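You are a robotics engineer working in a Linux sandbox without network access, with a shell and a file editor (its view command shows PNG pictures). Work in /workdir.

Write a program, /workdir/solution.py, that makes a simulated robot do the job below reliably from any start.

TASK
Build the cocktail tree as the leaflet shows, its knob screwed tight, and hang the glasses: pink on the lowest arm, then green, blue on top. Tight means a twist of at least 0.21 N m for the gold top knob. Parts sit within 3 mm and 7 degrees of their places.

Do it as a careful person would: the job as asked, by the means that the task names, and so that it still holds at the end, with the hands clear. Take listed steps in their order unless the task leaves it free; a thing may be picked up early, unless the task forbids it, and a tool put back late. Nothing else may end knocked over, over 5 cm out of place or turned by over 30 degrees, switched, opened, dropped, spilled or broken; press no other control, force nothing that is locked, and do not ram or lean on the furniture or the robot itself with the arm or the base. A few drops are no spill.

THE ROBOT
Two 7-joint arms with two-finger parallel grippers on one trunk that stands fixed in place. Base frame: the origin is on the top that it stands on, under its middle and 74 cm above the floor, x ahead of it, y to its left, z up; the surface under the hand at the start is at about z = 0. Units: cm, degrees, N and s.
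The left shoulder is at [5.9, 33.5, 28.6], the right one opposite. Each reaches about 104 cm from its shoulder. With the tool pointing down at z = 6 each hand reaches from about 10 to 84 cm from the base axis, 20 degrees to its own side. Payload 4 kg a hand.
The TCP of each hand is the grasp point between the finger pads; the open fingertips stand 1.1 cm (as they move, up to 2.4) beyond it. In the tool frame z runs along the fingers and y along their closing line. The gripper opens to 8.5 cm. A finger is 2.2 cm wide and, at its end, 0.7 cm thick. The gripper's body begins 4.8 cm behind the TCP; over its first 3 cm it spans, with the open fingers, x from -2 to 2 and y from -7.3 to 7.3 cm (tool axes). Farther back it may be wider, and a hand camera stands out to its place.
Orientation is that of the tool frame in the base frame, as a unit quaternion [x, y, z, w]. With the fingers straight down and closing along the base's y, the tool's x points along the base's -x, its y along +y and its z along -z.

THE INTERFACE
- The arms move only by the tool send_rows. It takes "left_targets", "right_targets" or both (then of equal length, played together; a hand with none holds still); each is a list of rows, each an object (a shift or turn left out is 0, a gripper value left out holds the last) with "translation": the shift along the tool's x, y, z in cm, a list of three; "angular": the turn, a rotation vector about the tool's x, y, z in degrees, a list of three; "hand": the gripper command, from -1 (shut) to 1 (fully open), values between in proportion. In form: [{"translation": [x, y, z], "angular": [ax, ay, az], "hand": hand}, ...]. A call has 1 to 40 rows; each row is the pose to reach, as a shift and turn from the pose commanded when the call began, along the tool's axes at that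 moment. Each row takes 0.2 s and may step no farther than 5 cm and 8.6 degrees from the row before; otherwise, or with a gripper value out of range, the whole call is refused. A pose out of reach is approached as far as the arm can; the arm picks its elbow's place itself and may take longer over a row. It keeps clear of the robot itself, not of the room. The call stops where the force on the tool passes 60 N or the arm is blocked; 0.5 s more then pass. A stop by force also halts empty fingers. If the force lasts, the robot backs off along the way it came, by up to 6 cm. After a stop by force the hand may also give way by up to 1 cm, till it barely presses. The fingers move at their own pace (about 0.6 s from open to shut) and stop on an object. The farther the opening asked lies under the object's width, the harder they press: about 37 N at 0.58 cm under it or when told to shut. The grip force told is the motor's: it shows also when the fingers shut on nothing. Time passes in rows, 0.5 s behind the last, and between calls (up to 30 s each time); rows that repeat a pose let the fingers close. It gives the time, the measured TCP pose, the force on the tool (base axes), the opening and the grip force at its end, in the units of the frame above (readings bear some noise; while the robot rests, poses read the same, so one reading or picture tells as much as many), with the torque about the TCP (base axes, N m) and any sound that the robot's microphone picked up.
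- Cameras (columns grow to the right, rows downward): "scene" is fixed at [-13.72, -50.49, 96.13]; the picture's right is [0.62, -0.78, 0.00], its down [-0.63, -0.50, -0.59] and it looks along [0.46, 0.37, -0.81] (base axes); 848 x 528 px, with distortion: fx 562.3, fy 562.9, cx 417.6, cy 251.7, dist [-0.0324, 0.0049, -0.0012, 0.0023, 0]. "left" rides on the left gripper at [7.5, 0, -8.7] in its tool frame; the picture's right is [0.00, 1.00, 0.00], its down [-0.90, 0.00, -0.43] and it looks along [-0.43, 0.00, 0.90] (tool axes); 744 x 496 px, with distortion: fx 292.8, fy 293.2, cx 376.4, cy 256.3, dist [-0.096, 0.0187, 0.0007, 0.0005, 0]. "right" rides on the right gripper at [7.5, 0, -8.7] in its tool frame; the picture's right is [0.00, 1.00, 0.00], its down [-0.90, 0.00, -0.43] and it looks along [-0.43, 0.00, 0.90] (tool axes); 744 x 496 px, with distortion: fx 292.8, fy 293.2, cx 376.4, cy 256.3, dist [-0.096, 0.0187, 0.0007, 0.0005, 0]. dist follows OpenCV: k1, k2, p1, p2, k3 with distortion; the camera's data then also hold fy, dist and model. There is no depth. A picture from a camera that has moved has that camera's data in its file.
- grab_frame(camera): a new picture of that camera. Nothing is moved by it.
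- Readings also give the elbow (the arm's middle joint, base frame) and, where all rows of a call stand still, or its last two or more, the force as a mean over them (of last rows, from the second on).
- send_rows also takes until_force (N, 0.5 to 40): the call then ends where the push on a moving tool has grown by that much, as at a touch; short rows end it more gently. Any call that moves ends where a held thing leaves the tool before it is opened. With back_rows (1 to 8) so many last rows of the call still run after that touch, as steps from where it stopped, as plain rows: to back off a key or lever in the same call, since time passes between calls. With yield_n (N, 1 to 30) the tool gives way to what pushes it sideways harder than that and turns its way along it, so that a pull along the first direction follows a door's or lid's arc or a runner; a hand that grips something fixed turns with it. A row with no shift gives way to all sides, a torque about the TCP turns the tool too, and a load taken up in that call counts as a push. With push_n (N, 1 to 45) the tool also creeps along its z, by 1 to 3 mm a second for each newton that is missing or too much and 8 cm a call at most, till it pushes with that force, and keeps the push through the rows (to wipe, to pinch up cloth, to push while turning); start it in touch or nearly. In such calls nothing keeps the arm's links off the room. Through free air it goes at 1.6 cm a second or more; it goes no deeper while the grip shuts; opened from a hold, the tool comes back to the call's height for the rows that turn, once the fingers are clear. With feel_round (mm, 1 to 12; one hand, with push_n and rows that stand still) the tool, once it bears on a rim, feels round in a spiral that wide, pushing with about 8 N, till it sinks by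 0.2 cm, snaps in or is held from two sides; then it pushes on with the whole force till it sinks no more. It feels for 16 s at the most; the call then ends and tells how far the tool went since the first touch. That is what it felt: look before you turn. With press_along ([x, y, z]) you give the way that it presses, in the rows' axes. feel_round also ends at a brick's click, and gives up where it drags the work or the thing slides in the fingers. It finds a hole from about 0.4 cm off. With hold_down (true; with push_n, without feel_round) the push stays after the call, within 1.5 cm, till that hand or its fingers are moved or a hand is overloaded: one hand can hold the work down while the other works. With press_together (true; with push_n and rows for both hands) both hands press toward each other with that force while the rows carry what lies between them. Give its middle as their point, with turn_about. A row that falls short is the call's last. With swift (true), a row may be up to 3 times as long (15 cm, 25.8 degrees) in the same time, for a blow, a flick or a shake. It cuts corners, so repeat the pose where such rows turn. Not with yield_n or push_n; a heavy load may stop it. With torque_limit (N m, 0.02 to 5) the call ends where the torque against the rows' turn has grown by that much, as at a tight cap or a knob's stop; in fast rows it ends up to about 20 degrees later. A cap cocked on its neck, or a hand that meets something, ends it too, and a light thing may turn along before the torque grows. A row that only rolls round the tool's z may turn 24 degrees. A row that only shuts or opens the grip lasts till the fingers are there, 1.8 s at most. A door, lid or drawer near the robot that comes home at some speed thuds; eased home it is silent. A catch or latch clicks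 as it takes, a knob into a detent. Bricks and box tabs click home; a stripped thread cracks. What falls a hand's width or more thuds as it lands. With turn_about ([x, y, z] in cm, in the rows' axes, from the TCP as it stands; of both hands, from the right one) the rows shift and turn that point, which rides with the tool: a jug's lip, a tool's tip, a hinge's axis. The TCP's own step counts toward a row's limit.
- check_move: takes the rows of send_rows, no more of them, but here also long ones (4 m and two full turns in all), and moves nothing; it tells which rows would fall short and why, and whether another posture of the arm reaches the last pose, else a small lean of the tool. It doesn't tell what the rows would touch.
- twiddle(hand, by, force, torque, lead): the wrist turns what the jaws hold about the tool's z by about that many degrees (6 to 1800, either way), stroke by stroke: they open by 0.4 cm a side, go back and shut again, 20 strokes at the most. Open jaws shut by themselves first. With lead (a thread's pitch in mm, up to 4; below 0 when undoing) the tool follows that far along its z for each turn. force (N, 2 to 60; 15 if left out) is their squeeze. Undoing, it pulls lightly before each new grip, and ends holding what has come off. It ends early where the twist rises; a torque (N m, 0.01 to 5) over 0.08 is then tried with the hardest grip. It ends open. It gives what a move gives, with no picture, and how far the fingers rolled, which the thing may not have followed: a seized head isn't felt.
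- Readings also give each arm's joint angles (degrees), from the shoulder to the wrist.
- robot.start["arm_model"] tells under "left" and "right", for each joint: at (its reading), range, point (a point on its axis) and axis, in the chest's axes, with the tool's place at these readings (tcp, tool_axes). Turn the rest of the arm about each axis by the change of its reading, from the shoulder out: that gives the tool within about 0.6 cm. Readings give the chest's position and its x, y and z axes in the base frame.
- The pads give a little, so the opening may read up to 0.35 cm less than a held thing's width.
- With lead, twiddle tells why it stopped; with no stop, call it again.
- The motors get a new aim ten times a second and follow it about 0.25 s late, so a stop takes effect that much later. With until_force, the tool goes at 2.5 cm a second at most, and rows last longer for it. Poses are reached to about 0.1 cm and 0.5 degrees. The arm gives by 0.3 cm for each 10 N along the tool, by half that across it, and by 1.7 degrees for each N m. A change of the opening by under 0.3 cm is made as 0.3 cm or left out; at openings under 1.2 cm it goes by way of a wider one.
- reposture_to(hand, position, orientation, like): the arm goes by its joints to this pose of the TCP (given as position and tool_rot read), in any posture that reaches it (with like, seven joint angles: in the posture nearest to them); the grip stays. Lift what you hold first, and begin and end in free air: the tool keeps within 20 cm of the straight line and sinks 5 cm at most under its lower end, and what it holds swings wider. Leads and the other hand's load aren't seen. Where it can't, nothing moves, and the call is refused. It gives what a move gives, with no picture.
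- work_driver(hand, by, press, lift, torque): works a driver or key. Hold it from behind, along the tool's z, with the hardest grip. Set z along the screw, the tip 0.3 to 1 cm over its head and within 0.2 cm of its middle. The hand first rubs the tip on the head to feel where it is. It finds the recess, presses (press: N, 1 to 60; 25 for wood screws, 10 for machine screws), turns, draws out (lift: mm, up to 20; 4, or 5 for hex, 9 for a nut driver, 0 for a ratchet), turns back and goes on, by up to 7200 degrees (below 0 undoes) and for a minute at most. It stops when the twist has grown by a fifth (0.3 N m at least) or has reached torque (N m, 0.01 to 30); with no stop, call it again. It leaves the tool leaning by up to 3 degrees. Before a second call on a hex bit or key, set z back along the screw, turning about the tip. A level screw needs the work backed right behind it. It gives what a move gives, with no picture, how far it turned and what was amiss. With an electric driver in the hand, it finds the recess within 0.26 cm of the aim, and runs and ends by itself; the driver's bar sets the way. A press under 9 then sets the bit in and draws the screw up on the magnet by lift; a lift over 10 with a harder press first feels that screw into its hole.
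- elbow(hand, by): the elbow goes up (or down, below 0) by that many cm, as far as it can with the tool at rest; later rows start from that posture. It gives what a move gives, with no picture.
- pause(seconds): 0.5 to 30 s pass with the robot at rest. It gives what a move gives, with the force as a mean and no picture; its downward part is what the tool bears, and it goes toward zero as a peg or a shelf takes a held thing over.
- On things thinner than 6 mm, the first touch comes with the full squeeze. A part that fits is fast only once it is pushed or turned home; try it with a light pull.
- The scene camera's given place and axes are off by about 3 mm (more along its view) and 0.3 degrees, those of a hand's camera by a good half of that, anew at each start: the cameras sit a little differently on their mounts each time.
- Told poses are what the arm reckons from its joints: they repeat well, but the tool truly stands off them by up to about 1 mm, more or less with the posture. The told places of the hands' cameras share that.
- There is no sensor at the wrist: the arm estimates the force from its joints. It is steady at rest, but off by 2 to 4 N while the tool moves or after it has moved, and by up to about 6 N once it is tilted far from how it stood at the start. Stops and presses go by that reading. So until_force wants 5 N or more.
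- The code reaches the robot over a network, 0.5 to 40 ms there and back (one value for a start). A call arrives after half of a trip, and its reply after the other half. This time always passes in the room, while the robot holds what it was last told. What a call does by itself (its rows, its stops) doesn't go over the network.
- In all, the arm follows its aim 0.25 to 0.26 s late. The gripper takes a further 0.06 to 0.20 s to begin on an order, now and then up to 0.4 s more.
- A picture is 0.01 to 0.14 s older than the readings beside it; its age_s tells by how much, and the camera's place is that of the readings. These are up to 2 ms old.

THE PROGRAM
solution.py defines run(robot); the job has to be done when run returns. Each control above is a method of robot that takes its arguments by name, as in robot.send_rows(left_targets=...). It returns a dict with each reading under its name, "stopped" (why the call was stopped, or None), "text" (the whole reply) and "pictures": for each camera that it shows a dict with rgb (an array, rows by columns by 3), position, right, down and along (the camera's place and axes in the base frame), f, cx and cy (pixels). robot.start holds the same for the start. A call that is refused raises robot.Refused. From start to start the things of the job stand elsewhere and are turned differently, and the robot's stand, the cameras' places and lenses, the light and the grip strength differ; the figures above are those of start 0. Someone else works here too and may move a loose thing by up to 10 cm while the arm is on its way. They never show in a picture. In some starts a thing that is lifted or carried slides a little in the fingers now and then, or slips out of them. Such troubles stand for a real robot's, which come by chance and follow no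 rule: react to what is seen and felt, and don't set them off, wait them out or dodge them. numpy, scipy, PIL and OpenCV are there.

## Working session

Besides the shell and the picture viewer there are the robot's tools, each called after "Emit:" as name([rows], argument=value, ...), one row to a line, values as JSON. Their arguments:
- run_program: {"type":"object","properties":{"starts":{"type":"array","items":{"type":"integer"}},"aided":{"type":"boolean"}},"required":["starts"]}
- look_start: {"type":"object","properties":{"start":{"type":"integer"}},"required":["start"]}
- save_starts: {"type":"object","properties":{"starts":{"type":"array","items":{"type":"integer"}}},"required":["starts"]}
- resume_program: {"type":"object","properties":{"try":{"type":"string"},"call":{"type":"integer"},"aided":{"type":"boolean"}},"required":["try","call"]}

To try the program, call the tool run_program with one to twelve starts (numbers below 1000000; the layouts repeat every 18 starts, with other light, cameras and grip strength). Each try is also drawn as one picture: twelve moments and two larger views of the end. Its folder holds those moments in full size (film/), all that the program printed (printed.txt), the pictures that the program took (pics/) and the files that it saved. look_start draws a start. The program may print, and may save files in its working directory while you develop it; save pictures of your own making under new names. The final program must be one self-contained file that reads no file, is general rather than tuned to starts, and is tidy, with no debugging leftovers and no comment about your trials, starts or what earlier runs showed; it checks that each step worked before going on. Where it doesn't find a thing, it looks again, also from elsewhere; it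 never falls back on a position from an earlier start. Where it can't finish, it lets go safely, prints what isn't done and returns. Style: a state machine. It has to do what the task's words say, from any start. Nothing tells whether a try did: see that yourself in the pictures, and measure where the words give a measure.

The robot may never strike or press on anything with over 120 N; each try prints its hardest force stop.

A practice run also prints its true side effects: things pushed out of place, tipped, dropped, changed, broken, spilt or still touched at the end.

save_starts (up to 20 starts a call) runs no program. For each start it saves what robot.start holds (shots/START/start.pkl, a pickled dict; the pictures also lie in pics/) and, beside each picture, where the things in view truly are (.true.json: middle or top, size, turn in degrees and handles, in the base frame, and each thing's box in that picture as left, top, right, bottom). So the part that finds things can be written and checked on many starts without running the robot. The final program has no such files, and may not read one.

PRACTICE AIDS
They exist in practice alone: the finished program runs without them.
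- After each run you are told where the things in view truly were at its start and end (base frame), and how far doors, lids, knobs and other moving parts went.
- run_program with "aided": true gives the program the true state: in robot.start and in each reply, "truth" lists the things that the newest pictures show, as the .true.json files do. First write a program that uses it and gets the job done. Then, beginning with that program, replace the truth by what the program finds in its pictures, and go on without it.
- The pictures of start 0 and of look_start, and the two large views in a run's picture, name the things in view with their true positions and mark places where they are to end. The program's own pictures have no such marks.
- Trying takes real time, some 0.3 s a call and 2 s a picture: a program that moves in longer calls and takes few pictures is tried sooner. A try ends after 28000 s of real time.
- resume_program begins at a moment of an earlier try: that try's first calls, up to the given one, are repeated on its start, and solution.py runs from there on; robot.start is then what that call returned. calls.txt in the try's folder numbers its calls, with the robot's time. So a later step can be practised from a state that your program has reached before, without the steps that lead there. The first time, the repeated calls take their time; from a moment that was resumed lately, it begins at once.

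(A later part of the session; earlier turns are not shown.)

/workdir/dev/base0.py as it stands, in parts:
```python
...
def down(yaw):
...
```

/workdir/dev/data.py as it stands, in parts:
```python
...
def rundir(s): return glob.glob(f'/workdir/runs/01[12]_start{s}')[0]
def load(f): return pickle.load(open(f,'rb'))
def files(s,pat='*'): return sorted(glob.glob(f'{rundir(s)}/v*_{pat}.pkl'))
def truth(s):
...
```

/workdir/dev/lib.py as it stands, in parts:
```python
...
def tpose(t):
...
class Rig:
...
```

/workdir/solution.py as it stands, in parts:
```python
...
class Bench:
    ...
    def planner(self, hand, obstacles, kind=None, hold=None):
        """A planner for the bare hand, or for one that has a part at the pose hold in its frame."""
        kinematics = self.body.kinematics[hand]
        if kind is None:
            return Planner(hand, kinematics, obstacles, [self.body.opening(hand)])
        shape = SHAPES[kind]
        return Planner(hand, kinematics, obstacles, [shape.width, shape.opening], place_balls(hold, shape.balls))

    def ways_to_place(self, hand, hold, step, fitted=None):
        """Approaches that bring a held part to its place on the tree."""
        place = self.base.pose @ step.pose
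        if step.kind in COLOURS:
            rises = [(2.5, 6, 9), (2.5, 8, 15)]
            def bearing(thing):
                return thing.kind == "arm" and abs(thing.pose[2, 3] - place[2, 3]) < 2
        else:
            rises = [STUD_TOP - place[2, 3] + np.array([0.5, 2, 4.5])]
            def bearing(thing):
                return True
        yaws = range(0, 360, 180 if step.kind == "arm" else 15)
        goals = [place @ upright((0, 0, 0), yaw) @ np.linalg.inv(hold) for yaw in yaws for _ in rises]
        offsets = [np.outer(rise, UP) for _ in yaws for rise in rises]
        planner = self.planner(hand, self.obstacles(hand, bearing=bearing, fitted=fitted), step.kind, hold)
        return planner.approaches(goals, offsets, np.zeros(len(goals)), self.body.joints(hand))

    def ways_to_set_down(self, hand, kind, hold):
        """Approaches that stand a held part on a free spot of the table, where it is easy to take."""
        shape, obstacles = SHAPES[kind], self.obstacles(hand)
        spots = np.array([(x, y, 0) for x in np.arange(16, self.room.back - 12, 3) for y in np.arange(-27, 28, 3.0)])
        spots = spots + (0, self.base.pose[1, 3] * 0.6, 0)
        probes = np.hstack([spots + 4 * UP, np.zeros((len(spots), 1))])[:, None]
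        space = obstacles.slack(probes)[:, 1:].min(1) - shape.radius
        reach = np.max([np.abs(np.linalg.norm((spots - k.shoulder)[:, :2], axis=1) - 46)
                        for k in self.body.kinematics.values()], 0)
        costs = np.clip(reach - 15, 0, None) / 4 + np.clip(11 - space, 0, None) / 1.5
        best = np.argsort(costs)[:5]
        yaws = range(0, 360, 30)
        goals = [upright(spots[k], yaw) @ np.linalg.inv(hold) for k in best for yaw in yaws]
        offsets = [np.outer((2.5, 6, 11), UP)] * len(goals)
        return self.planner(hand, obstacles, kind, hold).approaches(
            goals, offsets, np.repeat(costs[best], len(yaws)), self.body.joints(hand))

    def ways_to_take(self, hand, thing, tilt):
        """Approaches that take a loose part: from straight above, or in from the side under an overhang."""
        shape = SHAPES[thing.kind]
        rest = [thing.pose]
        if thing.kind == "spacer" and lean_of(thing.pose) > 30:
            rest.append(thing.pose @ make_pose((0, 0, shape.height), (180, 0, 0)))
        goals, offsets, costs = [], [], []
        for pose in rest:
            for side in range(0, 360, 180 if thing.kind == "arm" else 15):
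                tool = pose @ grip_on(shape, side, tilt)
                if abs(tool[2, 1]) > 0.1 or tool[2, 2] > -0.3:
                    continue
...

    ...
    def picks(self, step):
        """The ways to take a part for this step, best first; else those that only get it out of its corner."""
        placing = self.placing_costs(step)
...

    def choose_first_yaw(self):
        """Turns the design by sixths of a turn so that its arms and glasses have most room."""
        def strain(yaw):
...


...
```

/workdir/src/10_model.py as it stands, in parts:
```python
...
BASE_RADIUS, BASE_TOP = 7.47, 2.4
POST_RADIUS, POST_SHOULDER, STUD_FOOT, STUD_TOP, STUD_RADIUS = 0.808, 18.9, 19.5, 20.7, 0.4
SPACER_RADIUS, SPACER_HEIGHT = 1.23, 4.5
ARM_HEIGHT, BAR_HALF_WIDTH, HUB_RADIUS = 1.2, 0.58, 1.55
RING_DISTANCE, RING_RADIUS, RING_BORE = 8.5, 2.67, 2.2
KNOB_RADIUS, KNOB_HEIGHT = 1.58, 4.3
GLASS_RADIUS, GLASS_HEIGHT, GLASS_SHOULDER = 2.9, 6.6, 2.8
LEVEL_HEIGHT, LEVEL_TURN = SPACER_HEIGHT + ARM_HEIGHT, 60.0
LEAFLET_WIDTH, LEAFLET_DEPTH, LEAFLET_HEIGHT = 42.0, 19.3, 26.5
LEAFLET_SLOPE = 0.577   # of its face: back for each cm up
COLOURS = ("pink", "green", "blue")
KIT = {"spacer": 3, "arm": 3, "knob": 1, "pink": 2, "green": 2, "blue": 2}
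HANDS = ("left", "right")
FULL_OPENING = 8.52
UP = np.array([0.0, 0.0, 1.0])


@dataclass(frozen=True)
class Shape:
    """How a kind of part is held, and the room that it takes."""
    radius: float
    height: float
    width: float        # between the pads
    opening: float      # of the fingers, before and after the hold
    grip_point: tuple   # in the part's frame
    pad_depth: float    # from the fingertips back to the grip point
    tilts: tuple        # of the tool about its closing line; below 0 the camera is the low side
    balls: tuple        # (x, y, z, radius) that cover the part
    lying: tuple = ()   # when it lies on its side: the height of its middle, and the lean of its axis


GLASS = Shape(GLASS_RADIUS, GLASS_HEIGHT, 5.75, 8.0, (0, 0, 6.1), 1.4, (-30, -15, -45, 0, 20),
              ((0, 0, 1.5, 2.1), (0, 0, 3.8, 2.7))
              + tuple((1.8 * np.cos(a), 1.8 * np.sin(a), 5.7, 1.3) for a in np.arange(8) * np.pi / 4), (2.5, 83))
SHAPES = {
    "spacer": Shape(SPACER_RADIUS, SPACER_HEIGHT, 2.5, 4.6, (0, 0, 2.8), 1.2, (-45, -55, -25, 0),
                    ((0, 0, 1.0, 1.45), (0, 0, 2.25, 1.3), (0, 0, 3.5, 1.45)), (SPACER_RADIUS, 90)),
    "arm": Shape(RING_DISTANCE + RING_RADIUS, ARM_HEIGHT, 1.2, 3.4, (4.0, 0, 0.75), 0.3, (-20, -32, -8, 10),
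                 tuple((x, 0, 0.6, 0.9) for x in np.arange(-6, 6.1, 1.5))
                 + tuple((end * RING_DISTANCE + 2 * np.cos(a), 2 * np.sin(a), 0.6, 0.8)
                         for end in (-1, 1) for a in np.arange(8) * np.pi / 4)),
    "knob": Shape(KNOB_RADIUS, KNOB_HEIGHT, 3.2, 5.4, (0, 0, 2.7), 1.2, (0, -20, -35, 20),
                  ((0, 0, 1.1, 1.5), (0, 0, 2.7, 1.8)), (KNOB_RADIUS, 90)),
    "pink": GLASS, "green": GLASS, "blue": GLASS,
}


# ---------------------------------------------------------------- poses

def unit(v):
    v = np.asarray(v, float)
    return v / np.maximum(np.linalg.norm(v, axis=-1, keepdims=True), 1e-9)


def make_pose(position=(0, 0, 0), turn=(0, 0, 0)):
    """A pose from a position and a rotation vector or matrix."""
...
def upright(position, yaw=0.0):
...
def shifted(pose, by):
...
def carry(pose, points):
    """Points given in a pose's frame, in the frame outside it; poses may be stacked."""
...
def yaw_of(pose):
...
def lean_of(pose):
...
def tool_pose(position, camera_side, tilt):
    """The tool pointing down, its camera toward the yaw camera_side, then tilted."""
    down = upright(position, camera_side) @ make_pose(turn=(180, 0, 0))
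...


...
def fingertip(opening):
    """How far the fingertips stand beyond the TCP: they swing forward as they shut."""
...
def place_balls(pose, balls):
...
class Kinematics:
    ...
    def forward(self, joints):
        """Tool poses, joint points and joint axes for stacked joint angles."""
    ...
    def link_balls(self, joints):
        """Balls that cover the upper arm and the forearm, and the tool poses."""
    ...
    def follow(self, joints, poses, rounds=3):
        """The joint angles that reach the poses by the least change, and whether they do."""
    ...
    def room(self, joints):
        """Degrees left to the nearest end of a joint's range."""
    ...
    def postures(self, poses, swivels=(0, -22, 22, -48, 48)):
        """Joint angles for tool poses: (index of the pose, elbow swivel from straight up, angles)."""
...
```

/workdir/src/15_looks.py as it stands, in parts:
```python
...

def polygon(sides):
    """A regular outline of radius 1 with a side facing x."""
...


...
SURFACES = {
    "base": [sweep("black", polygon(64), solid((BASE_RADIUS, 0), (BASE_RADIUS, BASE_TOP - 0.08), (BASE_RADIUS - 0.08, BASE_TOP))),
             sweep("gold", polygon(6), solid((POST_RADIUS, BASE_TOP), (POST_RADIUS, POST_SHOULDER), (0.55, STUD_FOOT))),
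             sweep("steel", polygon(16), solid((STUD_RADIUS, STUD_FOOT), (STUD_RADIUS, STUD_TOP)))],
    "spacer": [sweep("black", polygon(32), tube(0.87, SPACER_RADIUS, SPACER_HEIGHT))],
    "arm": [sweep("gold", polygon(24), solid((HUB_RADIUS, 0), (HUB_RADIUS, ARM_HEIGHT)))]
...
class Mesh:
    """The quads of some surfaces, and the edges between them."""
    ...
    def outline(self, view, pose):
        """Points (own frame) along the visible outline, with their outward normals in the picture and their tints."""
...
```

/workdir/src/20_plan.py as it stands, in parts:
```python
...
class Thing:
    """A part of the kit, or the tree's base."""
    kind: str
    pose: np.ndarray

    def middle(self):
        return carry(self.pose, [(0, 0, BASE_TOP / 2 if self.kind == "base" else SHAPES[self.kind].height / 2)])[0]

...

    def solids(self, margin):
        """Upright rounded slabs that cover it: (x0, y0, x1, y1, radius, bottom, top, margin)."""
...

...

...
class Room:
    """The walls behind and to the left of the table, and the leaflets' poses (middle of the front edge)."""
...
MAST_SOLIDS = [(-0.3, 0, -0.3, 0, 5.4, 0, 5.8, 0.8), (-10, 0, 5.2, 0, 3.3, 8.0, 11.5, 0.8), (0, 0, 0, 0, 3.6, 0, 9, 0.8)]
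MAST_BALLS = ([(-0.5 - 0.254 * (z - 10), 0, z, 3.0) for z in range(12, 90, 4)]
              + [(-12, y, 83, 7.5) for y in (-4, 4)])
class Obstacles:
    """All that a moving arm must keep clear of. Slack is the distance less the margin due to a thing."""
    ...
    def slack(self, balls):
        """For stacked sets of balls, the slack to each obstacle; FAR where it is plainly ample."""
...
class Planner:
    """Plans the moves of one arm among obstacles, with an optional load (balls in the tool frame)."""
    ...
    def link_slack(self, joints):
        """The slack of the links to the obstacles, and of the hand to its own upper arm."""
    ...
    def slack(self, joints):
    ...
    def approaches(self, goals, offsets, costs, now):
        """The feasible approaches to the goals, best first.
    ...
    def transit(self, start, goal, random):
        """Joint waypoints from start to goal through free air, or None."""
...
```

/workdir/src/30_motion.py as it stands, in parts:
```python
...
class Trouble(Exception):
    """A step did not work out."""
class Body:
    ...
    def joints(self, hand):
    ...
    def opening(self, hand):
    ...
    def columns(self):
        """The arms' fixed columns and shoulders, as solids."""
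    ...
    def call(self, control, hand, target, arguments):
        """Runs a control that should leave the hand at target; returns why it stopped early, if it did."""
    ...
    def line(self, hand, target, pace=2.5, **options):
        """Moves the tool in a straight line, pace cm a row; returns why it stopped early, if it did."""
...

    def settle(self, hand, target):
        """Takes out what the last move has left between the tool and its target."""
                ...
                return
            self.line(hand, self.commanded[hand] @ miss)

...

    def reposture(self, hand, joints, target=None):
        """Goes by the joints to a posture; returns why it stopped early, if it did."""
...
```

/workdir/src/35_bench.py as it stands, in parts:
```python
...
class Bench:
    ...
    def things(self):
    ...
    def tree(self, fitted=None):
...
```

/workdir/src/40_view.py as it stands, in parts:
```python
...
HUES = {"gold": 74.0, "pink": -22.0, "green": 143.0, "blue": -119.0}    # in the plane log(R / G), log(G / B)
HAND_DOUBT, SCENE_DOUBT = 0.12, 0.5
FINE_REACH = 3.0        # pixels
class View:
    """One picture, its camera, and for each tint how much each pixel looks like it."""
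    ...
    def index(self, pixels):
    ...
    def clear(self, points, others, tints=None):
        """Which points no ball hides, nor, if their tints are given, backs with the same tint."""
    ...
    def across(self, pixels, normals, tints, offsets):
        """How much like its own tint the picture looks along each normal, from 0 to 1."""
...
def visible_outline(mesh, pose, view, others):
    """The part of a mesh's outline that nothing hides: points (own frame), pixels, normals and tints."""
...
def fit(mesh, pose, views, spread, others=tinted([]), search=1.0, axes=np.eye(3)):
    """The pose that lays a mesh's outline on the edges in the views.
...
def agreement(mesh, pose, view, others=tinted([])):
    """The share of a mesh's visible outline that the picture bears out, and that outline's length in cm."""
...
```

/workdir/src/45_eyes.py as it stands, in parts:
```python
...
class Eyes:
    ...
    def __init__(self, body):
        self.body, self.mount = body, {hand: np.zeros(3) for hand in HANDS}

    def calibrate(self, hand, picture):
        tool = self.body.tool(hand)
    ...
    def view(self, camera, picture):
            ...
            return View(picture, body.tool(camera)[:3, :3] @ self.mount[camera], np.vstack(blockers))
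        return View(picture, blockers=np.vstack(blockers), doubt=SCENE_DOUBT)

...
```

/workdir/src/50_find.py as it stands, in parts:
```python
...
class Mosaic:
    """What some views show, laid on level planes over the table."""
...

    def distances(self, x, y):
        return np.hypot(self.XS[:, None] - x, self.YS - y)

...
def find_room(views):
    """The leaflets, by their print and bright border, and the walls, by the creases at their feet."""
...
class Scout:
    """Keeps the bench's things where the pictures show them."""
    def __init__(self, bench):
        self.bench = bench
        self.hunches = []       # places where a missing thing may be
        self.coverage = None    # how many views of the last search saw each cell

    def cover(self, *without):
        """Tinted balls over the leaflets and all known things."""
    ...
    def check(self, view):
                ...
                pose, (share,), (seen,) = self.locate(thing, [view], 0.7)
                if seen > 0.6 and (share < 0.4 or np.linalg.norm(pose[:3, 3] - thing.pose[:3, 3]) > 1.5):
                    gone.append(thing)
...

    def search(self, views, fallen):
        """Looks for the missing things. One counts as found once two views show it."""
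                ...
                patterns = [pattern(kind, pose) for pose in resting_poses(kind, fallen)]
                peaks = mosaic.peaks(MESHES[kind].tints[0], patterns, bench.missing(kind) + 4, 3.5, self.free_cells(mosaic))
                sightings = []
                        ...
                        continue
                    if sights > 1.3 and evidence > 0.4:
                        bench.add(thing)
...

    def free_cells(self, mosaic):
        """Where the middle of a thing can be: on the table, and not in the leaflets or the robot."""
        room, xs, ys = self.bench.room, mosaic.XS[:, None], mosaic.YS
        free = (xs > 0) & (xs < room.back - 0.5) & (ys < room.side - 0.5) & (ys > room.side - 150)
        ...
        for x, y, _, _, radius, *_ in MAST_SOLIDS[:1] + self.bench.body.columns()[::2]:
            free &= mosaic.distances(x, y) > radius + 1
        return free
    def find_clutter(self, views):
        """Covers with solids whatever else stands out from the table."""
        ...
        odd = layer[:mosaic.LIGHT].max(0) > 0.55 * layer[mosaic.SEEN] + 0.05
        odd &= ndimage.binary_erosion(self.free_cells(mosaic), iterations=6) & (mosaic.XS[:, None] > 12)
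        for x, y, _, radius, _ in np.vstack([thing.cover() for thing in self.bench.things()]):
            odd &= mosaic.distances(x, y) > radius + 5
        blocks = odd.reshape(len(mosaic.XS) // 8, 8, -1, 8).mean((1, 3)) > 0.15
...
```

```bash
cd /workdir && python3 - <<'E'
p='src/30_motion.py'; s=open(p).read()
a=s.index('    def reposture(self')
s=s[:a]+'''    def reposture(self, hand, joints, halvings=3):
        """Goes by the joints to a posture, in halves if the robot finds no way there in one."""
        target = self.kinematics[hand].forward(joints)[0][0]
        try:
            stopped = self.call("reposture_to", hand, target, {
                "hand": hand, "position": target[:3, 3].tolist(), "like": joints.tolist(),
                "orientation": Rotation.from_matrix(target[:3, :3]).as_quat().tolist()})
        except Trouble:
            if not halvings:
                raise
            self.reposture(hand, (self.joints(hand) + joints) / 2, halvings - 1)
            return self.reposture(hand, joints, halvings - 1)
        if stopped:
            raise Trouble(f"the {hand} arm was stopped on its way: {stopped}")

    def twiddle(self, hand, degrees):
        """Turns the knob, clockwise if degrees is above 0; tells how far, and whether it came tight."""
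        stopped = self.call("twiddle", hand, None, {"hand": hand, "by": degrees, "torque": TIGHT_TORQUE,
                                                    "lead": float(np.copysign(THREAD_PITCH, degrees))})
        return abs(self.reading.get("fingers rolled", 0)), "torque" in (stopped or "")
'''
s=s.replace('''    def settle(self, hand, target):''','''    def move(self, hand, target, **options):
        """A straight move that nothing should stop."""
        stopped = self.line(hand, target, **options)
        if stopped:
            raise Trouble(f"the {hand} hand was stopped: {stopped}")

    def settle(self, hand, target):''')
s=s.replace("            self.line(hand, self.commanded[hand] @ miss)","            self.move(hand, self.commanded[hand] @ miss)")
open(p,'w').write(s)

p='src/10_model.py'; s=open(p).read()
s=s.replace('COLOURS = ("pink"','THREAD_PITCH, TIGHT_TORQUE = 1.25, 0.35     # mm, and N m with a margin over the 0.21 asked\nCOLOURS = ("pink"')
s=s.replace("FULL_OPENING = 8.52\n","FULL_OPENING = 8.52\nCAMERA_PLACE = np.array([7.5, 0.0, -8.7])   # in the tool frame\n")
open(p,'w').write(s)

p='src/45_eyes.py'; s=open(p).read()
s=s.replace('''{hand: np.zeros(3) for hand in HANDS}
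''','''{hand: np.zeros(3) for hand in HANDS}
        self.scene_shift = np.zeros(2)      # pixels
''')
s=s.replace('''        return View(picture, blockers=np.vstack(blockers), doubt=SCENE_DOUBT)''','''        view = View(picture, blockers=np.vstack(blockers), doubt=SCENE_DOUBT)
        view.centre += self.scene_shift
        return view''')
s=s.replace("view.centre += self","view.centre = view.centre + self")
open(p,'w').write(s)

p='src/40_view.py'; s=open(p).read()
s=s.replace("HAND_DOUBT, SCENE_DOUBT = 0.12, 0.5","HAND_DOUBT, SCENE_DOUBT = 0.12, 0.4")
s=s.rstrip()+'''


def sharpness(view, pixels, normals, tints):
    """How closely the picture's edges follow an outline."""
    values = view.across(pixels, normals, tints, np.array([-1.5, 1.5]))
    return (values[:, 0] - values[:, 1]).sum() / (len(values) + 1)


'''
open(p,'w').write(s)

p='src/50_find.py'; s=open(p).read()
s=s.replace('''                if seen > 0.6 and (share < 0.4 or np.linalg.norm(pose[:3, 3] - thing.pose[:3, 3]) > 1.5):''','''                aside = np.linalg.norm(np.cross(pose[:3, 3] - thing.pose[:3, 3], unit(ray)))
                if seen > 0.6 and (share < 0.4 or aside > 0.7 + 2 * view.doubt):''')
s=s.replace("if sights > 1.3 and evidence > 0.4:","if score > 0.42 and sights > 1.3 and evidence > 0.27 * sights:")
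s=s.replace('''    def search(self, views, fallen):''','''    def misalignment(self, view):
        """The shift of a picture, in pixels, that best lays the known things' outlines on it."""
        outlines = [visible_outline(MESHES[thing.kind], thing.pose, view, self.cover(thing))[1:] for thing in self.bench.things()]
        pixels, normals, tints = map(np.concatenate, zip(*outlines))
        shifts = np.mgrid[-14:15, -14:15].reshape(2, -1).T
        return max(shifts, key=lambda shift: sharpness(view, pixels + shift, normals, tints)) if len(pixels) else shifts[0] * 0

    def measure_tree(self, wide, close):
        """Sets the base's place from two views of the tree, and its turn from the one close above the post."""
        bench, others = self.bench, self.cover(*self.bench.tree_things())
        mesh, post = bench.tree_mesh(), Mesh(SURFACES["base"][1:])
        pose = fit(MESHES["base"], bench.base.pose, [wide, close], (1, 1, 0, 0, 0, 0), self.cover(bench.base), 0.8)
        if any(part.kind == "arm" for part in bench.fitted):
            turned = [pose @ upright((0, 0, 0), yaw) for yaw in range(0, 180, 3)]
            pose = max(turned, key=lambda pose: agreement(mesh, pose, wide, others)[0])
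            pose = fit(mesh, pose, [wide, close], (0.3, 0.3, 0, 0, 0, 3), others, 0.6)
        if len(bench.fitted) < 6:
            centred = fit(post, pose, [close], (0.3, 0.3, 0, 0, 0, 0), search=0.3)
            turns = range(-30, 30, 4) if len(bench.fitted) < 2 else (0,)
            turned = [centred @ upright((0, 0, 0), yaw) for yaw in turns]
            best = max(turned, key=lambda pose: sharpness(close, *visible_outline(post, pose, close, others)[1:]))
            pose = upright(pose[:3, 3], yaw_of(fit(post, best, [close], (0.3, 0.3, 0.3, 0, 0, 10), search=0.2)))
        bench.base.pose = pose
        return agreement(mesh, pose, wide, others)[0] > 0.5

    def search(self, views, fallen):''')
s=s.replace('''    def free_cells(self, mosaic):''','''    def next_lookout(self):
        """The spot to look at next: a hunch, or else where the views so far have shown least."""
        spots = [thing.middle() for thing in self.hunches]
        unseen = ndimage.gaussian_filter(self.free_cells() / (1 + self.coverage) ** 2, 10)
        unseen *= Mosaic.YS > sorted(pose[1, 3] for pose in self.bench.room.leaflets)[-2] + 12
        for k in np.argsort(-unseen[::8, ::8], axis=None):
            i, j = np.unravel_index(k, unseen[::8, ::8].shape)
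            spots.append(np.array([Mosaic.XS[8 * i], Mosaic.YS[8 * j], 2]))
        spot = next(spot for spot in spots if all(np.linalg.norm(spot - done) > 9 for done in self.looked_at[-15:]))
        self.looked_at.append(spot)
        return spot

    def free_cells(self, mosaic):''')
s=s.replace("self.free_cells(mosaic)","self.free_cells()").replace("def free_cells(self, mosaic)","def free_cells(self)")
s=s.replace("room, xs, ys = self.bench.room, mosaic.XS[:, None], mosaic.YS","room, xs, ys = self.bench.room, Mosaic.XS[:, None], Mosaic.YS")
s=s.replace("free &= mosaic.distances(x, y)","free &= Mosaic.distances(x, y)")
s=s.replace('''    def distances(self, x, y):
        return np.hypot(self.XS[:, None] - x, self.YS - y)''','''    @classmethod
    def distances(cls, x, y):
        return np.hypot(cls.XS[:, None] - x, cls.YS - y)''')
s=s.replace('''        self.hunches = []       # places where a missing thing may be
''','''        self.hunches = []       # missing things as they may lie
        self.looked_at = []     # the spots that a search has had a close look at
        self.log = []
''')
s=s.replace("& (mosaic.XS[:, None] > 12)\n","& (mosaic.XS[:, None] > 12)\n        odd &= mosaic.XS[:, None] < self.bench.room.back - LEAFLET_DEPTH\n")
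s=s.replace("self.cover(*self.bench.tree_things())","self.cover(*self.bench.tree())")
open(p,'w').write(s)
E
sed -n 22,75p src/35_bench.py
```

```text
@dataclass
class Pick:
    thing: Thing
    approach: Approach
    to_tree: bool       # whether this grip also serves to put the part in its place


class Bench:
    """The room, the tree so far and the loose parts."""

    def __init__(self, body):
        self.body = body
        self.room = None
        self.base = None
        self.first_yaw = 0.0    # of the lowest arm, from the base's own yaw
        self.fitted = []        # Things, posed in the base's frame
        self.loose = []
        self.held = None        # the kind of part that is in a hand

    def things(self):
        return (self.tree() if self.base else []) + self.loose

    def missing(self, kind):
        """How many things of a kind are not known to be anywhere."""
        if kind == "base":
            return int(self.base is None)
        return KIT[kind] - sum(thing.kind == kind for thing in self.fitted + self.loose) - (self.held == kind)

    def add(self, thing):
        if thing.kind == "base":
            self.base = thing
        else:
            self.loose.append(thing)

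    def tree(self, fitted=None):
        fitted = self.fitted if fitted is None else fitted
        return [self.base] + [Thing(part.kind, self.base.pose @ part.pose) for part in fitted]

    def sequence(self):
        """The leaflet's steps: each part with its place in the base's frame."""
        steps = []
        for level in range(3):
            height = BASE_TOP + level * LEVEL_HEIGHT
            steps.append(Thing("spacer", upright((0, 0, height))))
            steps.append(Thing("arm", upright((0, 0, height + SPACER_HEIGHT), self.first_yaw + level * LEVEL_TURN)))
        steps.append(Thing("knob", upright((0, 0, STUD_FOOT))))
        for colour, arm in zip(COLOURS, steps[1:6:2]):
            steps += [Thing(colour, arm.pose @ upright((end * RING_DISTANCE, 0, ARM_HEIGHT - GLASS_SHOULDER)))
                      for end in (1, -1)]
        return steps

    def parked_joints(self, hand):
        return PARKED[hand] * self.body.kinematics[hand].signs
```

```bash
cd /workdir && python3 - <<'E'
p='src/10_model.py'; s=open(p).read()
a=s.index('@dataclass(frozen=True)'); b=s.index('# ---------------------------------------------------------------- poses')
s=s[:a]+'''@dataclass(frozen=True)
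class Shape:
    """How a kind of part is held, and the room that it takes."""
    radius: float
    height: float
    width: float        # between the pads
    opening: float      # of the fingers, before and after the hold
    pad_depth: float    # from the fingertips back to the grip point
    grips: list         # (x, z, tilt), best first: the grip point in the part's frame, and the tool's tilt
    balls: list         # (x, y, z, radius) that cover the part
    lying: tuple = ()   # when it lies on its side: the height of its middle, and the lean of its axis


def polygon(sides):
    """A regular outline of radius 1 with a side facing x."""
    angles = (np.arange(sides) + 0.5) * 2 * np.pi / sides
    return np.stack([np.cos(angles), np.sin(angles)], 1)


GLASS = Shape(GLASS_RADIUS, GLASS_HEIGHT, width=5.7, opening=8.0, pad_depth=1.4, lying=(2.5, 83),
              grips=[(0, 6.1, tilt) for tilt in (-30, -15, -45, 0, 20, 42)],
              balls=[(0, 0, 1.5, 2.1), (0, 0, 3.8, 2.7)] + [(x, y, 5.7, 1.3) for x, y in 1.8 * polygon(8)])
SHAPES = {
    "spacer": Shape(SPACER_RADIUS, SPACER_HEIGHT, width=2.45, opening=4.6, pad_depth=1.2, lying=(SPACER_RADIUS, 90),
                    grips=[(0, 2.8, tilt) for tilt in (-45, -55, -25, 0, 25, 45)],
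                    balls=[(0, 0, 1.0, 1.45), (0, 0, 2.25, 1.3), (0, 0, 3.5, 1.45)]),
    "arm": Shape(RING_DISTANCE + RING_RADIUS, ARM_HEIGHT, width=1.2, opening=3.4, pad_depth=0.3,
                 grips=[(4, 0.75, tilt) for tilt in (-20, -32, -8, 10, 35)] + [(-4, 0.75, tilt) for tilt in (0, 20, 40)],
                 balls=[(x, 0, 0.6, 0.9) for x in np.arange(-6, 6.1, 1.5)]
                 + [(end * RING_DISTANCE + x, y, 0.6, 0.8) for end in (-1, 1) for x, y in 2.2 * polygon(10)]),
    "knob": Shape(KNOB_RADIUS, KNOB_HEIGHT, width=3.12, opening=5.4, pad_depth=1.2, lying=(KNOB_RADIUS, 90),
                  grips=[(0, 2.7, tilt) for tilt in (0, -20, 20, -42, 42)],
                  balls=[(0, 0, 1.1, 1.5), (0, 0, 2.7, 1.8)]),
    **dict.fromkeys(COLOURS, GLASS),
}


'''+s[b:]
s=s.replace('''"""The tool pointing down, its camera toward the yaw camera_side, then tilted."""''','''"""The tool pointing down, its camera toward the yaw camera_side, then tilted; below 0 the camera goes down."""''')
open(p,'w').write(s)

p='src/15_looks.py'; s=open(p).read()
a=s.index('def polygon'); b=s.index('def solid')
s=s[:a]+s[b:]
open(p,'w').write(s)

p='src/20_plan.py'; s=open(p).read()
s=s.replace('''    pose: np.ndarray

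    def middle''','''    pose: np.ndarray
    anchor: "Thing" = None      # what carries it on the tree: the base, or an arm

    def middle''')
open(p,'w').write(s)

p='src/50_find.py'; s=open(p).read()
s=s.replace("bench.base.pose = pose","bench.shift(bench.base, pose)")
s=s.replace("        return agreement(mesh, pose, wide, others)[0] > 0.5","        return agreement(bench.tree_mesh(), pose, wide, others)[0] > 0.5")
open(p,'w').write(s)
E
cat > src/35_bench.py <<'E'
# ---------------------------------------------------------------- what is where, and how to get at it

PARKED = {"left": np.array([-20, 3, 0, 20, 0, 85, 0]), "right": np.array([0, 0, 0, 20, 0, 85, 0])}


def other(hand):
    return HANDS[1 - HANDS.index(hand)]


def grip_on(shape, side, grip):
    """The tool's pose in a part's frame when it holds the part from that side."""
    x, z, tilt = grip
    return upright((0, 0, 0), side) @ tool_pose((x, 0, z), 0, tilt) @ make_pose((0, 0, shape.pad_depth - fingertip(shape.width)))


def above_table(tool, shape):
    """The tool pose, raised if need be so that the fingertips stay off the table."""
    corners = carry(tool, [(x, 0, fingertip(shape.width)) for x in (-1.1, 1.1)])
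    return shifted(tool, UP * max(0.0, 0.25 - corners[:, 2].min()))


@dataclass
class Pick:
    thing: Thing
    approach: Approach
    to_tree: bool       # whether this grip also serves to put the part in its place


class Bench:
    """The room, the tree so far and the loose parts."""

    def __init__(self, body):
        self.body = body
        self.room = None
        self.base, self.base_found = Thing("base", np.eye(4)), False
        self.steps = []         # the leaflet's parts in their order, each where it is to end
        self.fitted = []        # those of them that are there
        self.loose = []
        self.held = None        # the kind of part that is in a hand

    def tree(self):
        return [self.base] + self.fitted if self.base_found else []

    def things(self):
        return self.tree() + self.loose

    def tree_mesh(self):
        return Mesh([(colour, carry(np.linalg.inv(self.base.pose) @ thing.pose, grid))
                     for thing in self.tree() for colour, grid in SURFACES[thing.kind]])

    def missing(self, kind):
        """How many things of a kind are not known to be anywhere."""
        if kind == "base":
            return int(not self.base_found)
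        return KIT[kind] - sum(thing.kind == kind for thing in self.fitted + self.loose) - (self.held == kind)

    def add(self, thing):
        self.room.clutter = [solid for solid in self.room.clutter if np.linalg.norm(thing.cover()[:, :2] - solid[:2], axis=1).min() > 7]
        if thing.kind == "base":
            self.shift(self.base, upright(thing.pose[:3, 3], yaw_of(self.base.pose)))
            self.base_found = True
        else:
            self.loose.append(thing)

    def shift(self, anchor, pose):
        """Puts the base or an arm at a pose, with all that it carries."""
        change, anchor.pose = pose @ np.linalg.inv(anchor.pose), pose
        for step in self.steps:
            if step.anchor is anchor:
                self.shift(step, change @ step.pose)

    def lay_out(self, first_yaw):
        """Lists the leaflet's steps, with the lowest arm so far turned from the base's own yaw."""
        def on(anchor, kind, position, yaw=0.0):
            return Thing(kind, anchor.pose @ upright(position, yaw), anchor)

        self.steps = []
        for level in range(3):
            height = BASE_TOP + level * LEVEL_HEIGHT
            self.steps.append(on(self.base, "spacer", height * UP))
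            self.steps.append(on(self.base, "arm", (height + SPACER_HEIGHT) * UP, first_yaw + level * LEVEL_TURN))
        self.steps.append(on(self.base, "knob", STUD_FOOT * UP))
        for colour, arm in zip(COLOURS, self.steps[1:6:2]):
            self.steps += [on(arm, colour, (end * RING_DISTANCE, 0, ARM_HEIGHT - GLASS_SHOULDER)) for end in (1, -1)]

    def parked_joints(self, hand):
        return PARKED[hand] * self.body.kinematics[hand].signs

    def obstacles(self, hand, without=None, bearing=(), other_parked=True):
        """What one arm must keep clear of; its load may touch the things that are bearing."""
        supports = [solid for thing in bearing for solid in thing.solids(0.15)]
        solids = [solid for thing in self.things() if thing not in (without, *bearing)
                  for solid in thing.solids(0.6 if thing in self.loose else 0.3)]
        if not self.base_found:
            solids.append((45, -130, 45, 130, 37, 0, STUD_TOP, 0.5))
        if other_parked:
            links, tools = self.body.kinematics[other(hand)].link_balls(self.parked_joints(other(hand)))
            arm = np.vstack([links[0], place_balls(tools[0], [(0, 0, -3, 8.5), (2, 0, -13, 9)])])
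        else:
            arm = self.body.balls(other(hand))
        solids += self.room.clutter + MAST_SOLIDS + self.body.columns()
        return Obstacles(self.room, supports, solids, np.vstack([MAST_BALLS, arm]))

    def planner(self, hand, obstacles, kind=None, hold=None):
        """A planner for the bare hand, or for one that has a part at the pose hold in its frame."""
        kinematics = self.body.kinematics[hand]
        if kind is None:
            return Planner(hand, kinematics, obstacles, [self.body.opening(hand)])
        shape = SHAPES[kind]
        return Planner(hand, kinematics, obstacles, [shape.width, shape.opening], place_balls(hold, shape.balls))

    def ways_to_look(self, spot, distance, tilts, rises):
        """Approaches, of either hand, that set its camera so far from a spot with a free line of sight."""
        sight = np.array([(*CAMERA_PLACE[:2], z, 0.3) for z in np.arange(-4, CAMERA_PLACE[2] + distance - 9, 2)]).reshape(-1, 4)
        sides = range(0, 360, 30)
        goals = [tool_pose(spot, side, tilt) @ make_pose(-CAMERA_PLACE - distance * UP) for tilt in tilts for side in sides]
        costs = np.repeat(np.abs(tilts) / 15, len(sides))
        ways = []
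        for hand in HANDS:
            planner = Planner(hand, self.body.kinematics[hand], self.obstacles(hand), [FULL_OPENING], sight if len(sight) else None)
            ways += planner.approaches(goals, [np.outer(rises, UP)] * len(goals), costs, self.body.joints(hand))
        return sorted(ways, key=lambda way: way.cost)

    def ways_to_place(self, hand, hold, step):
        """Approaches that bring a held part to its place on the tree."""
        if step.kind in COLOURS:
            rises, bearing = [(2.5, 6, 9), (2.5, 8, 15)], [step.anchor]
        else:
            rises, bearing = [STUD_TOP - step.pose[2, 3] + np.array([0.5, 2, 4.5])], self.tree()
        yaws = range(0, 360, 180 if step.kind == "arm" else 15)
        goals = [step.pose @ upright((0, 0, 0), yaw) @ np.linalg.inv(hold) for yaw in yaws for _ in rises]
        offsets = [np.outer(rise, UP) for _ in yaws for rise in rises]
        planner = self.planner(hand, self.obstacles(hand, bearing=bearing), step.kind, hold)
        return planner.approaches(goals, offsets, np.zeros(len(goals)), self.body.joints(hand))

    def ways_to_set_down(self, hand, kind, hold):
        """Approaches that stand a held part on a free spot of the table, where it is easy to take."""
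        shape, obstacles = SHAPES[kind], self.obstacles(hand)
        spots = np.array([(x, y, 0) for x in np.arange(16, self.room.back - 12, 3) for y in np.arange(-33, 34, 3.0)])
        spots = spots + (0, self.base.pose[1, 3] * 0.6, 0)
        probes = np.hstack([spots + 4 * UP, np.zeros((len(spots), 1))])[:, None]
        space = obstacles.slack(probes)[:, 1:].min(1) - shape.radius
        space = np.minimum(space, np.linalg.norm(spots - self.base.pose[:3, 3], axis=1) - 13 - shape.radius)
        reach = np.max([np.abs(np.linalg.norm((spots - k.shoulder)[:, :2], axis=1) - 46)
                        for k in self.body.kinematics.values()], 0)
        costs = np.clip(reach - 15, 0, None) / 4 + np.clip(11 - space, 0, None) / 1.5
        planner, yaws = self.planner(hand, obstacles, kind, hold), range(0, 360, 30)
        for best in np.argsort(costs)[:80].reshape(-1, 8):
            goals = [upright(spots[k], yaw) @ np.linalg.inv(hold) for k in best for yaw in yaws]
            ways = planner.approaches(goals, [np.outer((2.5, 6, 11), UP)] * len(goals),
                                      np.repeat(costs[best], len(yaws)), self.body.joints(hand))
            if ways:
                return ways
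        return []

    def ways_to_take(self, hand, thing, grip):
        """Approaches that take a loose part: from straight above, or in from the side under an overhang."""
        shape, rest = SHAPES[thing.kind], [thing.pose]
        if thing.kind == "spacer" and lean_of(thing.pose) > 30:
            rest.append(thing.pose @ make_pose((0, 0, shape.height), (180, 0, 0)))
        goals, offsets, costs = [], [], []
        for pose in rest:
            for side in range(0, 360, 180 if thing.kind == "arm" else 15):
                tool = pose @ grip_on(shape, side, grip)
                if abs(tool[2, 1]) > 0.1 or tool[2, 2] > -0.3:
                    continue
                out = unit((tool[:3, 0] * 0.1 - tool[:3, 2]) * (1, 1, 0))
                goals += [above_table(tool, shape)] * 3
                offsets += [np.outer((3.5, 7, 11), UP), np.outer((3.5, 9, 19), UP),
                            [1.5 * UP, 3.5 * UP + 7 * out, 12 * UP + 9 * out]]
                costs += [0, 0.7, 1.5]
        if not goals:
            return []
        hold = np.linalg.inv(grip_on(shape, 0, grip))
        planner = self.planner(hand, self.obstacles(hand, without=thing), thing.kind, hold)
        return planner.approaches(goals, offsets, costs, self.body.joints(hand))

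    def placing_costs(self, step):
        """For each hand and grip, what it costs to put a part in this place."""
        shape, costs = SHAPES[step.kind], {}
        for hand in HANDS:
            for rank, grip in enumerate(shape.grips):
                ways = self.ways_to_place(hand, np.linalg.inv(above_table(grip_on(shape, 0, grip), shape)), step)
                costs[hand, grip] = 0.5 * rank + (ways[0].cost if ways else np.inf)
        return costs

    def picks(self, step):
        """The ways to take a part for this step, best first; else those that only get it out of its corner."""
        placing = self.placing_costs(step)
        for to_tree in (True, False):
            ranked = []
            for (hand, grip), cost in placing.items():
                if np.isfinite(cost) != to_tree:
                    continue
                for thing in (thing for thing in self.loose if thing.kind == step.kind):
                    # What lies near the tree goes first, before the tree overhangs it.
                    later = 0.4 * min(np.linalg.norm(thing.middle() - self.base.middle()), 24)
                    ranked += [(way.cost + later + (cost if to_tree else 0), Pick(thing, way, to_tree))
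                               for way in self.ways_to_take(hand, thing, grip)[:3]]
            if ranked:
                return [pick for _, pick in sorted(ranked, key=lambda entry: entry[0])]
        return []

    def choose_layout(self):
        """Turns the design by sixths of a turn so that its arms and glasses have most room."""
        def strain(yaw):
            self.lay_out(yaw)
            total = 0
            for k, step in enumerate(self.steps):
                self.fitted = self.steps[:k]
                total += min(40, *self.placing_costs(step).values()) if step.kind not in ("spacer", "knob") else 0
            return total

        self.lay_out(min((0.0, 60.0, 120.0), key=strain))
        self.fitted = []
E
cat > dev/plantest.py <<'E'
from lib import *
np.set_printoptions(precision=1)
def setup(s):
    st=load(rundir(s)+'/start.pkl'); rig=Rig(st); body=rig.body; b=Bench(body)
    c=f'/tmp/room{s}.pkl'
    if not os.path.exists(c):
        V=[rig.view(load(f)) for f in files(s,'A_*')+files(s,'B_[lr]*')]; b.room=find_room(V); sc=Scout(b); sc.search(V,False); sc.find_clutter(V)
        pickle.dump((b.room.back,b.room.side,b.room.leaflets,b.room.clutter),open(c,'wb')); b=Bench(body)
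    b.room=Room(*load(c)); body.reading=dict(st)
    for k,P in [tpose(t) for t in truth(s) if t['name']!='leaflet']:
        b.add(Thing(k,P))
        if k=='base': b.base.pose=P
    return body,b
if __name__=='__main__':
  for s in map(int,sys.argv[1:]):
    body,b=setup(s)
    t=time.time(); b.choose_layout(); out=[f'{s}: {time.time()-t:.0f}s']
    rnd=np.random.default_rng(0); t=time.time()
    def go(h,q,*a):
        tr=b.planner(h,b.obstacles(h,other_parked=False),*a).transit(body.joints(h),q,rnd); body.reading[h+'_joint angles']=q
        T=body.kinematics[h].forward(q)[0][0]; body.reading[h+'_position']=T[:3,3]; body.reading[h+'_tool_rot']=Rotation.from_matrix(T[:3,:3]).as_quat()
        return 'X' if tr is None else len(tr)
    for h in HANDS: go(h,b.parked_joints(h))
    for st in b.steps:
      for attempt in range(3):
        P=b.picks(st)
        if not P: out.append(st.kind+':FAIL '+str([x.pose[:2,3] for x in b.loose if x.kind==st.kind])); break
        p=P[0]; a=p.approach; h=a.hand; sh=SHAPES[st.kind]
        if go(other(h),b.parked_joints(other(h)))=='X': out.append('NOPARK')
        body.reading[h+'_finger_gap']=sh.opening; n1=go(h,a.joints)
        hold=np.linalg.inv(a.waypoints[-1])@p.thing.pose; b.loose.remove(p.thing)
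        W=b.ways_to_place(h,hold,st) if p.to_tree else b.ways_to_set_down(h,st.kind,hold)
        n2=go(h,W[0].joints,st.kind,hold) if W else 'W'
        tilt=(180-lean_of(a.waypoints[-1]))*np.sign(a.waypoints[-1][2,0])
        if not p.to_tree or a.cost>8 or not W or W[0].cost>8 or n1=='X' or n2=='X' or abs(tilt-sh.grips[0][2])>16: out.append(f"{st.kind}{'' if p.to_tree else '-RELAY'}{p.thing.pose[:2,3]} {h[0]} t{tilt:.0f} c{a.cost:.0f}/{W[0].cost if W else 99:.0f} n{n1}{n2}")
        if p.to_tree or not W: break
        b.loose.append(Thing(st.kind,W[0].waypoints[-1]@hold))
      b.fitted.append(st)
    print(' | '.join(out),f'{time.time()-t:.0f}s',flush=True)
E
cd dev && (python3 plantest.py 18 19 20 21 22 23 24 25 26 > /tmp/a.txt 2>&1 &  python3 plantest.py 27 28 29 30 31 32 33 34 35 > /tmp/b.txt 2>&1; wait; cat /tmp/a.txt /tmp/b.txt | sed 's/array//g')
```

```text
18: 10s | knob[ 31.9 -36.4] r t-20 c2/2 n11 14s
19: 8s | knob[36.3 25.3] l t-20 c1/2 n11 11s
20: 10s | spacer[46.1 15.3] r t0 c1/2 n21 16s
21: 12s 16s
22: 11s 18s
23: 10s | spacer[ 5.6 13.4] r t-25 c3/3 n34 16s
24: 11s | spacer[ 15.9 -28. ] l t-25 c4/3 n11 16s
25: 8s | arm-RELAY[30.4 50.3] r t-32 c2/12 n12 | arm-RELAY[52.   2.2] r t-32 c1/12 n11 | arm-RELAY[52.   2.2] r t-32 c1/12 n11 | arm-RELAY[17.6 50.8] l t-32 c2/12 n23 | arm-RELAY[52.  -6.8] l t-32 c1/11 n11 | arm-RELAY[52.  -6.8] l t-32 c1/11 n11 | knob[26.7 -6.1] l t-20 c1/3 n12 | pink-RELAY[36.5 -0.6] l t-15 c1/5 n11 | pink-RELAY[31.  -0.8] l t-15 c1/5 n11 | pink-RELAY[31.  -0.8] l t-15 c1/5 n11 | blue-RELAY[13.8  5.7] l t-15 c2/5 n11 | blue-RELAY[19.  -3.8] l t-15 c1/5 n11 | blue-RELAY[19.  -3.8] l t-15 c1/5 n11 32s
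26: 11s | arm[12.7 13.9] r t10 c3/1 n11 14s
27: 11s | arm:FAIL [([11.1,  6.5])] | knob[ 26.1 -42.6] r t-20 c2/2 n12 15s
28: 9s | knob[ 43.7 -33. ] r t-20 c1/2 n11 | pink[ 33.2 -38.7] l t-30 c1/5 n2X | green[ 20.2 -65. ] r t-15 c1/10 n22 14s
29: 9s | knob[ 13.8 -59.9] r t-20 c1/2 n11 | green:FAIL [([ 15.2, -29. ])] 12s
30: 10s | spacer[58.7 20.1] r t25 c1/2 n21 | spacer[28.3 -2.6] l t0 c1/2 n11 13s
31: 13s | spacer[ 52.2 -13.6] l t0 c1/3 n11 | knob[ 21.2 -45.4] r t-20 c2/2 n22 | pink:FAIL [([ 9.7, -4.5])] 16s
32: 13s | spacer[11.3  7. ] r t-25 c2/3 n11 19s
33: 12s | arm[ 7.5 16.5] r t0 c3/1 n11 | blue[ 17.4 -15.9] l t0 c1/2 n21 16s
34: 14s 17s
35: 10s 16s
```

```bash
cd /workdir && cat > dev/diag.py <<'E'
from plantest import *
import plantest
LOG=[]
def approaches(self,goals,offsets,costs,now):
    goals,offsets=np.array(goals),np.array(offsets,float)
    names=['table','back','side']+['leaf']*len(self.obstacles.faces)+[f'S({s[0]:.0f},{s[1]:.0f},r{s[4]:.1f},z{s[5]:.0f}-{s[6]:.0f})' for s in self.obstacles.solids]+['balls','own']
    for g,o in zip(goals,offsets):
        c=np.vstack([np.zeros(3),o]); st=np.vstack([np.linspace(a,b,5) for a,b in zip(c,c[1:])]); T=shifted(np.tile(g,(len(st),1,1)),st)
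        hs=self.obstacles.slack(place_balls(T,self.balls)).min(0); hs[0]+=1
        ls=self.obstacles.slack(place_balls(T,self.load)).min(0); ls[self.obstacles.bearing]=9
        if min(hs.min(),ls.min())<-3.5: continue
        w,sw,J=self.kinematics.postures(g[None]); best=(-9,'noIK')
        for j in J:
            Q=[j]; ok=True
            for t in T:
                q,r=self.kinematics.follow(Q[-1][None] if Q[-1].ndim==1 else Q[-1],t[None]); Q.append(q[0]); ok&=r[0]
            Q=np.array(Q); k=self.link_slack(Q)[0].min(0); rm=min(self.kinematics.room(Q).min(),Q[:,3].min()-16)
            best=max(best,min((k.min(),'link '+names[k.argmin()]),((rm-6)/5,'joint'),(9 if ok else -8,'reach')))
        LOG.append((min(hs.min(),ls.min(),best[0]),f'{self.hand} side {np.degrees(np.arctan2(g[1,0],g[0,0])):.0f} tilt {(180-lean_of(g))*np.sign(g[2,0]):.0f} at {g[:3,3]} hand {hs.min():.1f} {names[hs.argmin()]} load {ls.min():.1f} {names[ls.argmin()]} {best[0]:.1f} {best[1]}'))
    return []
def show(n=4):
    for l in sorted(LOG,reverse=True)[:n]: print('  ',l[1])
    LOG.clear()
if __name__=='__main__':
  old=Planner.approaches
  for s,kind,xy,n in ((27,'arm',(11.1,6.5),1),(29,'green',(15.2,-29),9),(31,'pink',(9.7,-4.5),7)):
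    body,b=setup(s); b.lay_out(0); b.fitted=b.steps[:n]; Planner.approaches=approaches
    th=min(b.loose,key=lambda t:np.linalg.norm(t.pose[:2,3]-xy)); print(s,kind,yaw_of(th.pose))
    b.loose=[t for t in b.loose if t is th or t.kind not in [f.kind for f in b.fitted]+[kind]]
    for h in HANDS:
        for g in SHAPES[kind].grips: b.ways_to_take(h,th,g)
    show()
  body,b=setup(25); print(25,b.base.pose[:2,3],yaw_of(b.base.pose))
  for yaw in (0,60,120):
    b.lay_out(yaw); b.loose=[t for t in b.loose if t.kind in COLOURS]
    for k,st in enumerate(b.steps):
        b.fitted=b.steps[:k]; Planner.approaches=old
        if min(b.placing_costs(st).values())>40:
            Planner.approaches=approaches; b.placing_costs(st); print(yaw,k,st.kind,st.pose[:3,3],round(yaw_of(st.pose))); show(1)
E
cd dev && time python3 diag.py
```

```text
27 arm -88.0
   right side 92 tilt 10 at [11.  10.1  2.8] hand 1.2 S(-10,0,r3.3,z8-12) load -0.5 S(-10,0,r3.3,z8-12) 4.3 joint
   right side 92 tilt 10 at [11.  10.1  2.8] hand 1.2 S(-10,0,r3.3,z8-12) load -0.5 S(-10,0,r3.3,z8-12) 4.3 joint
   right side 92 tilt -8 at [11.  10.8  2.8] hand 1.3 table load -0.5 S(-10,0,r3.3,z8-12) 3.5 link balls
   right side 92 tilt -8 at [11.  10.8  2.8] hand 1.3 table load -0.5 S(-10,0,r3.3,z8-12) 3.5 link balls
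29 green 8.0
   right side 83 tilt -45 at [ 15.3 -28.6   6.5] hand -0.2 S(6,-33,r4.9,z0-29) load 1.1 S(6,-33,r4.9,z0-29) 0.7 joint
   left side 83 tilt -45 at [ 15.3 -28.6   6.5] hand -0.2 S(6,-33,r4.9,z0-29) load 1.1 S(6,-33,r4.9,z0-29) 3.1 joint
   right side -97 tilt 42 at [ 15.2 -28.6   6.6] hand -0.2 S(6,-33,r4.9,z0-29) load 1.1 S(6,-33,r4.9,z0-29) 0.3 joint
   left side -97 tilt 42 at [ 15.2 -28.6   6.6] hand -0.2 S(6,-33,r4.9,z0-29) load 1.1 S(6,-33,r4.9,z0-29) 3.5 joint
31 pink 2.0
   right side -43 tilt 0 at [ 9.7 -4.5  6.7] hand 0.9 S(-10,0,r3.3,z8-12) load -0.5 S(-10,0,r3.3,z8-12) 0.5 joint
   right side -43 tilt -15 at [ 9.8 -4.6  6.7] hand 1.9 S(-10,0,r3.3,z8-12) load -0.5 S(-10,0,r3.3,z8-12) -0.3 joint
   left side 137 tilt 42 at [10.  -4.8  6.6] hand 1.6 S(-10,0,r3.3,z8-12) load -0.5 S(-10,0,r3.3,z8-12) 1.1 joint
   left side 137 tilt 20 at [ 9.9 -4.6  6.7] hand 1.9 S(-10,0,r3.3,z8-12) load -0.5 S(-10,0,r3.3,z8-12) 5.8 link S(30,5,r7.5,z0-2)
25 [20.  23.7] -6.000000000000001
0 1 arm [20.  23.7  6.9] -6
   right side 174 tilt 40 at [25.3 23.1  9.7] hand 2.3 S(20,24,r0.8,z0-21) load -0.7 S(6,33,r6.8,z18-35) 1.2 joint
0 5 arm [20.  23.7 18.3] 114
   right side 114 tilt 40 at [22.2 18.8 21.1] hand 2.3 S(20,24,r0.8,z0-21) load -0.1 S(6,33,r6.8,z18-35) 5.8 link S(20,24,r7.5,z0-2)
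0 8 pink [11.5 24.6  5.3] -6
   right side -96 tilt -30 at [11.5 24.3 11.9] hand -0.9 S(6,33,r6.8,z18-35) load -0.7 S(6,33,r6.8,z18-35) 5.8 link S(14,24,r0.6,z7-8)
0 11 blue [16.5 31.5 16.7] 114
   left side 174 tilt 42 at [16.9 31.4 23.3] hand 0.2 S(20,24,r1.6,z20-24) load -0.1 S(6,33,r6.8,z18-35) 0.9 link own
60 3 arm [20.  23.7 12.6] 114
   right side 114 tilt 40 at [22.2 18.8 15.4] hand 2.3 S(20,24,r0.8,z0-21) load -0.1 S(6,33,r6.8,z18-35) 5.8 link S(20,24,r7.5,z0-2)
60 5 arm [20.  23.7 18.3] 174
   right side 174 tilt 40 at [25.3 23.1 21.1] hand 2.3 S(20,24,r0.8,z0-21) load -0.7 S(6,33,r6.8,z18-35) 1.2 joint
60 9 green [16.5 31.5 11. ] 114
   left side 24 tilt -45 at [16.9 31.6 17.5] hand -0.0 S(6,33,r6.8,z18-35) load -0.2 S(6,33,r6.8,z18-35) 2.5 joint
60 11 blue [11.5 24.6 16.7] 174
   right side 129 tilt 42 at [11.8 24.3 23.3] hand 0.5 S(20,24,r1.6,z20-24) load -0.7 S(6,33,r6.8,z18-35) 5.8 link S(26,23,r0.6,z18-20)
120 1 arm [20.  23.7  6.9] 114
   right side 114 tilt 40 at [22.2 18.8  9.7] hand 2.3 S(20,24,r0.8,z0-21) load -0.1 S(6,33,r6.8,z18-35) 5.6 joint
120 3 arm [20.  23.7 12.6] 174
   right side 174 tilt 40 at [25.3 23.1 15.4] hand 2.3 S(20,24,r0.8,z0-21) load -0.7 S(6,33,r6.8,z18-35) 1.2 joint
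120 7 pink [16.5 31.5  5.3] 114
   right side -36 tilt -15 at [16.7 31.4 12. ] hand -1.2 S(20,24,r1.6,z20-24) load -0.2 S(6,33,r6.8,z18-35) 2.1 link balls
120 9 green [11.5 24.6 11. ] 174
   right side -21 tilt -30 at [11.8 24.5 17.6] hand -0.6 S(6,33,r6.8,z18-35) load -0.8 S(6,33,r6.8,z18-35) 5.8 link S(26,23,r0.6,z13-14)
real	2m57.817s
user	2m57.791s
sys	0m0.079s
```

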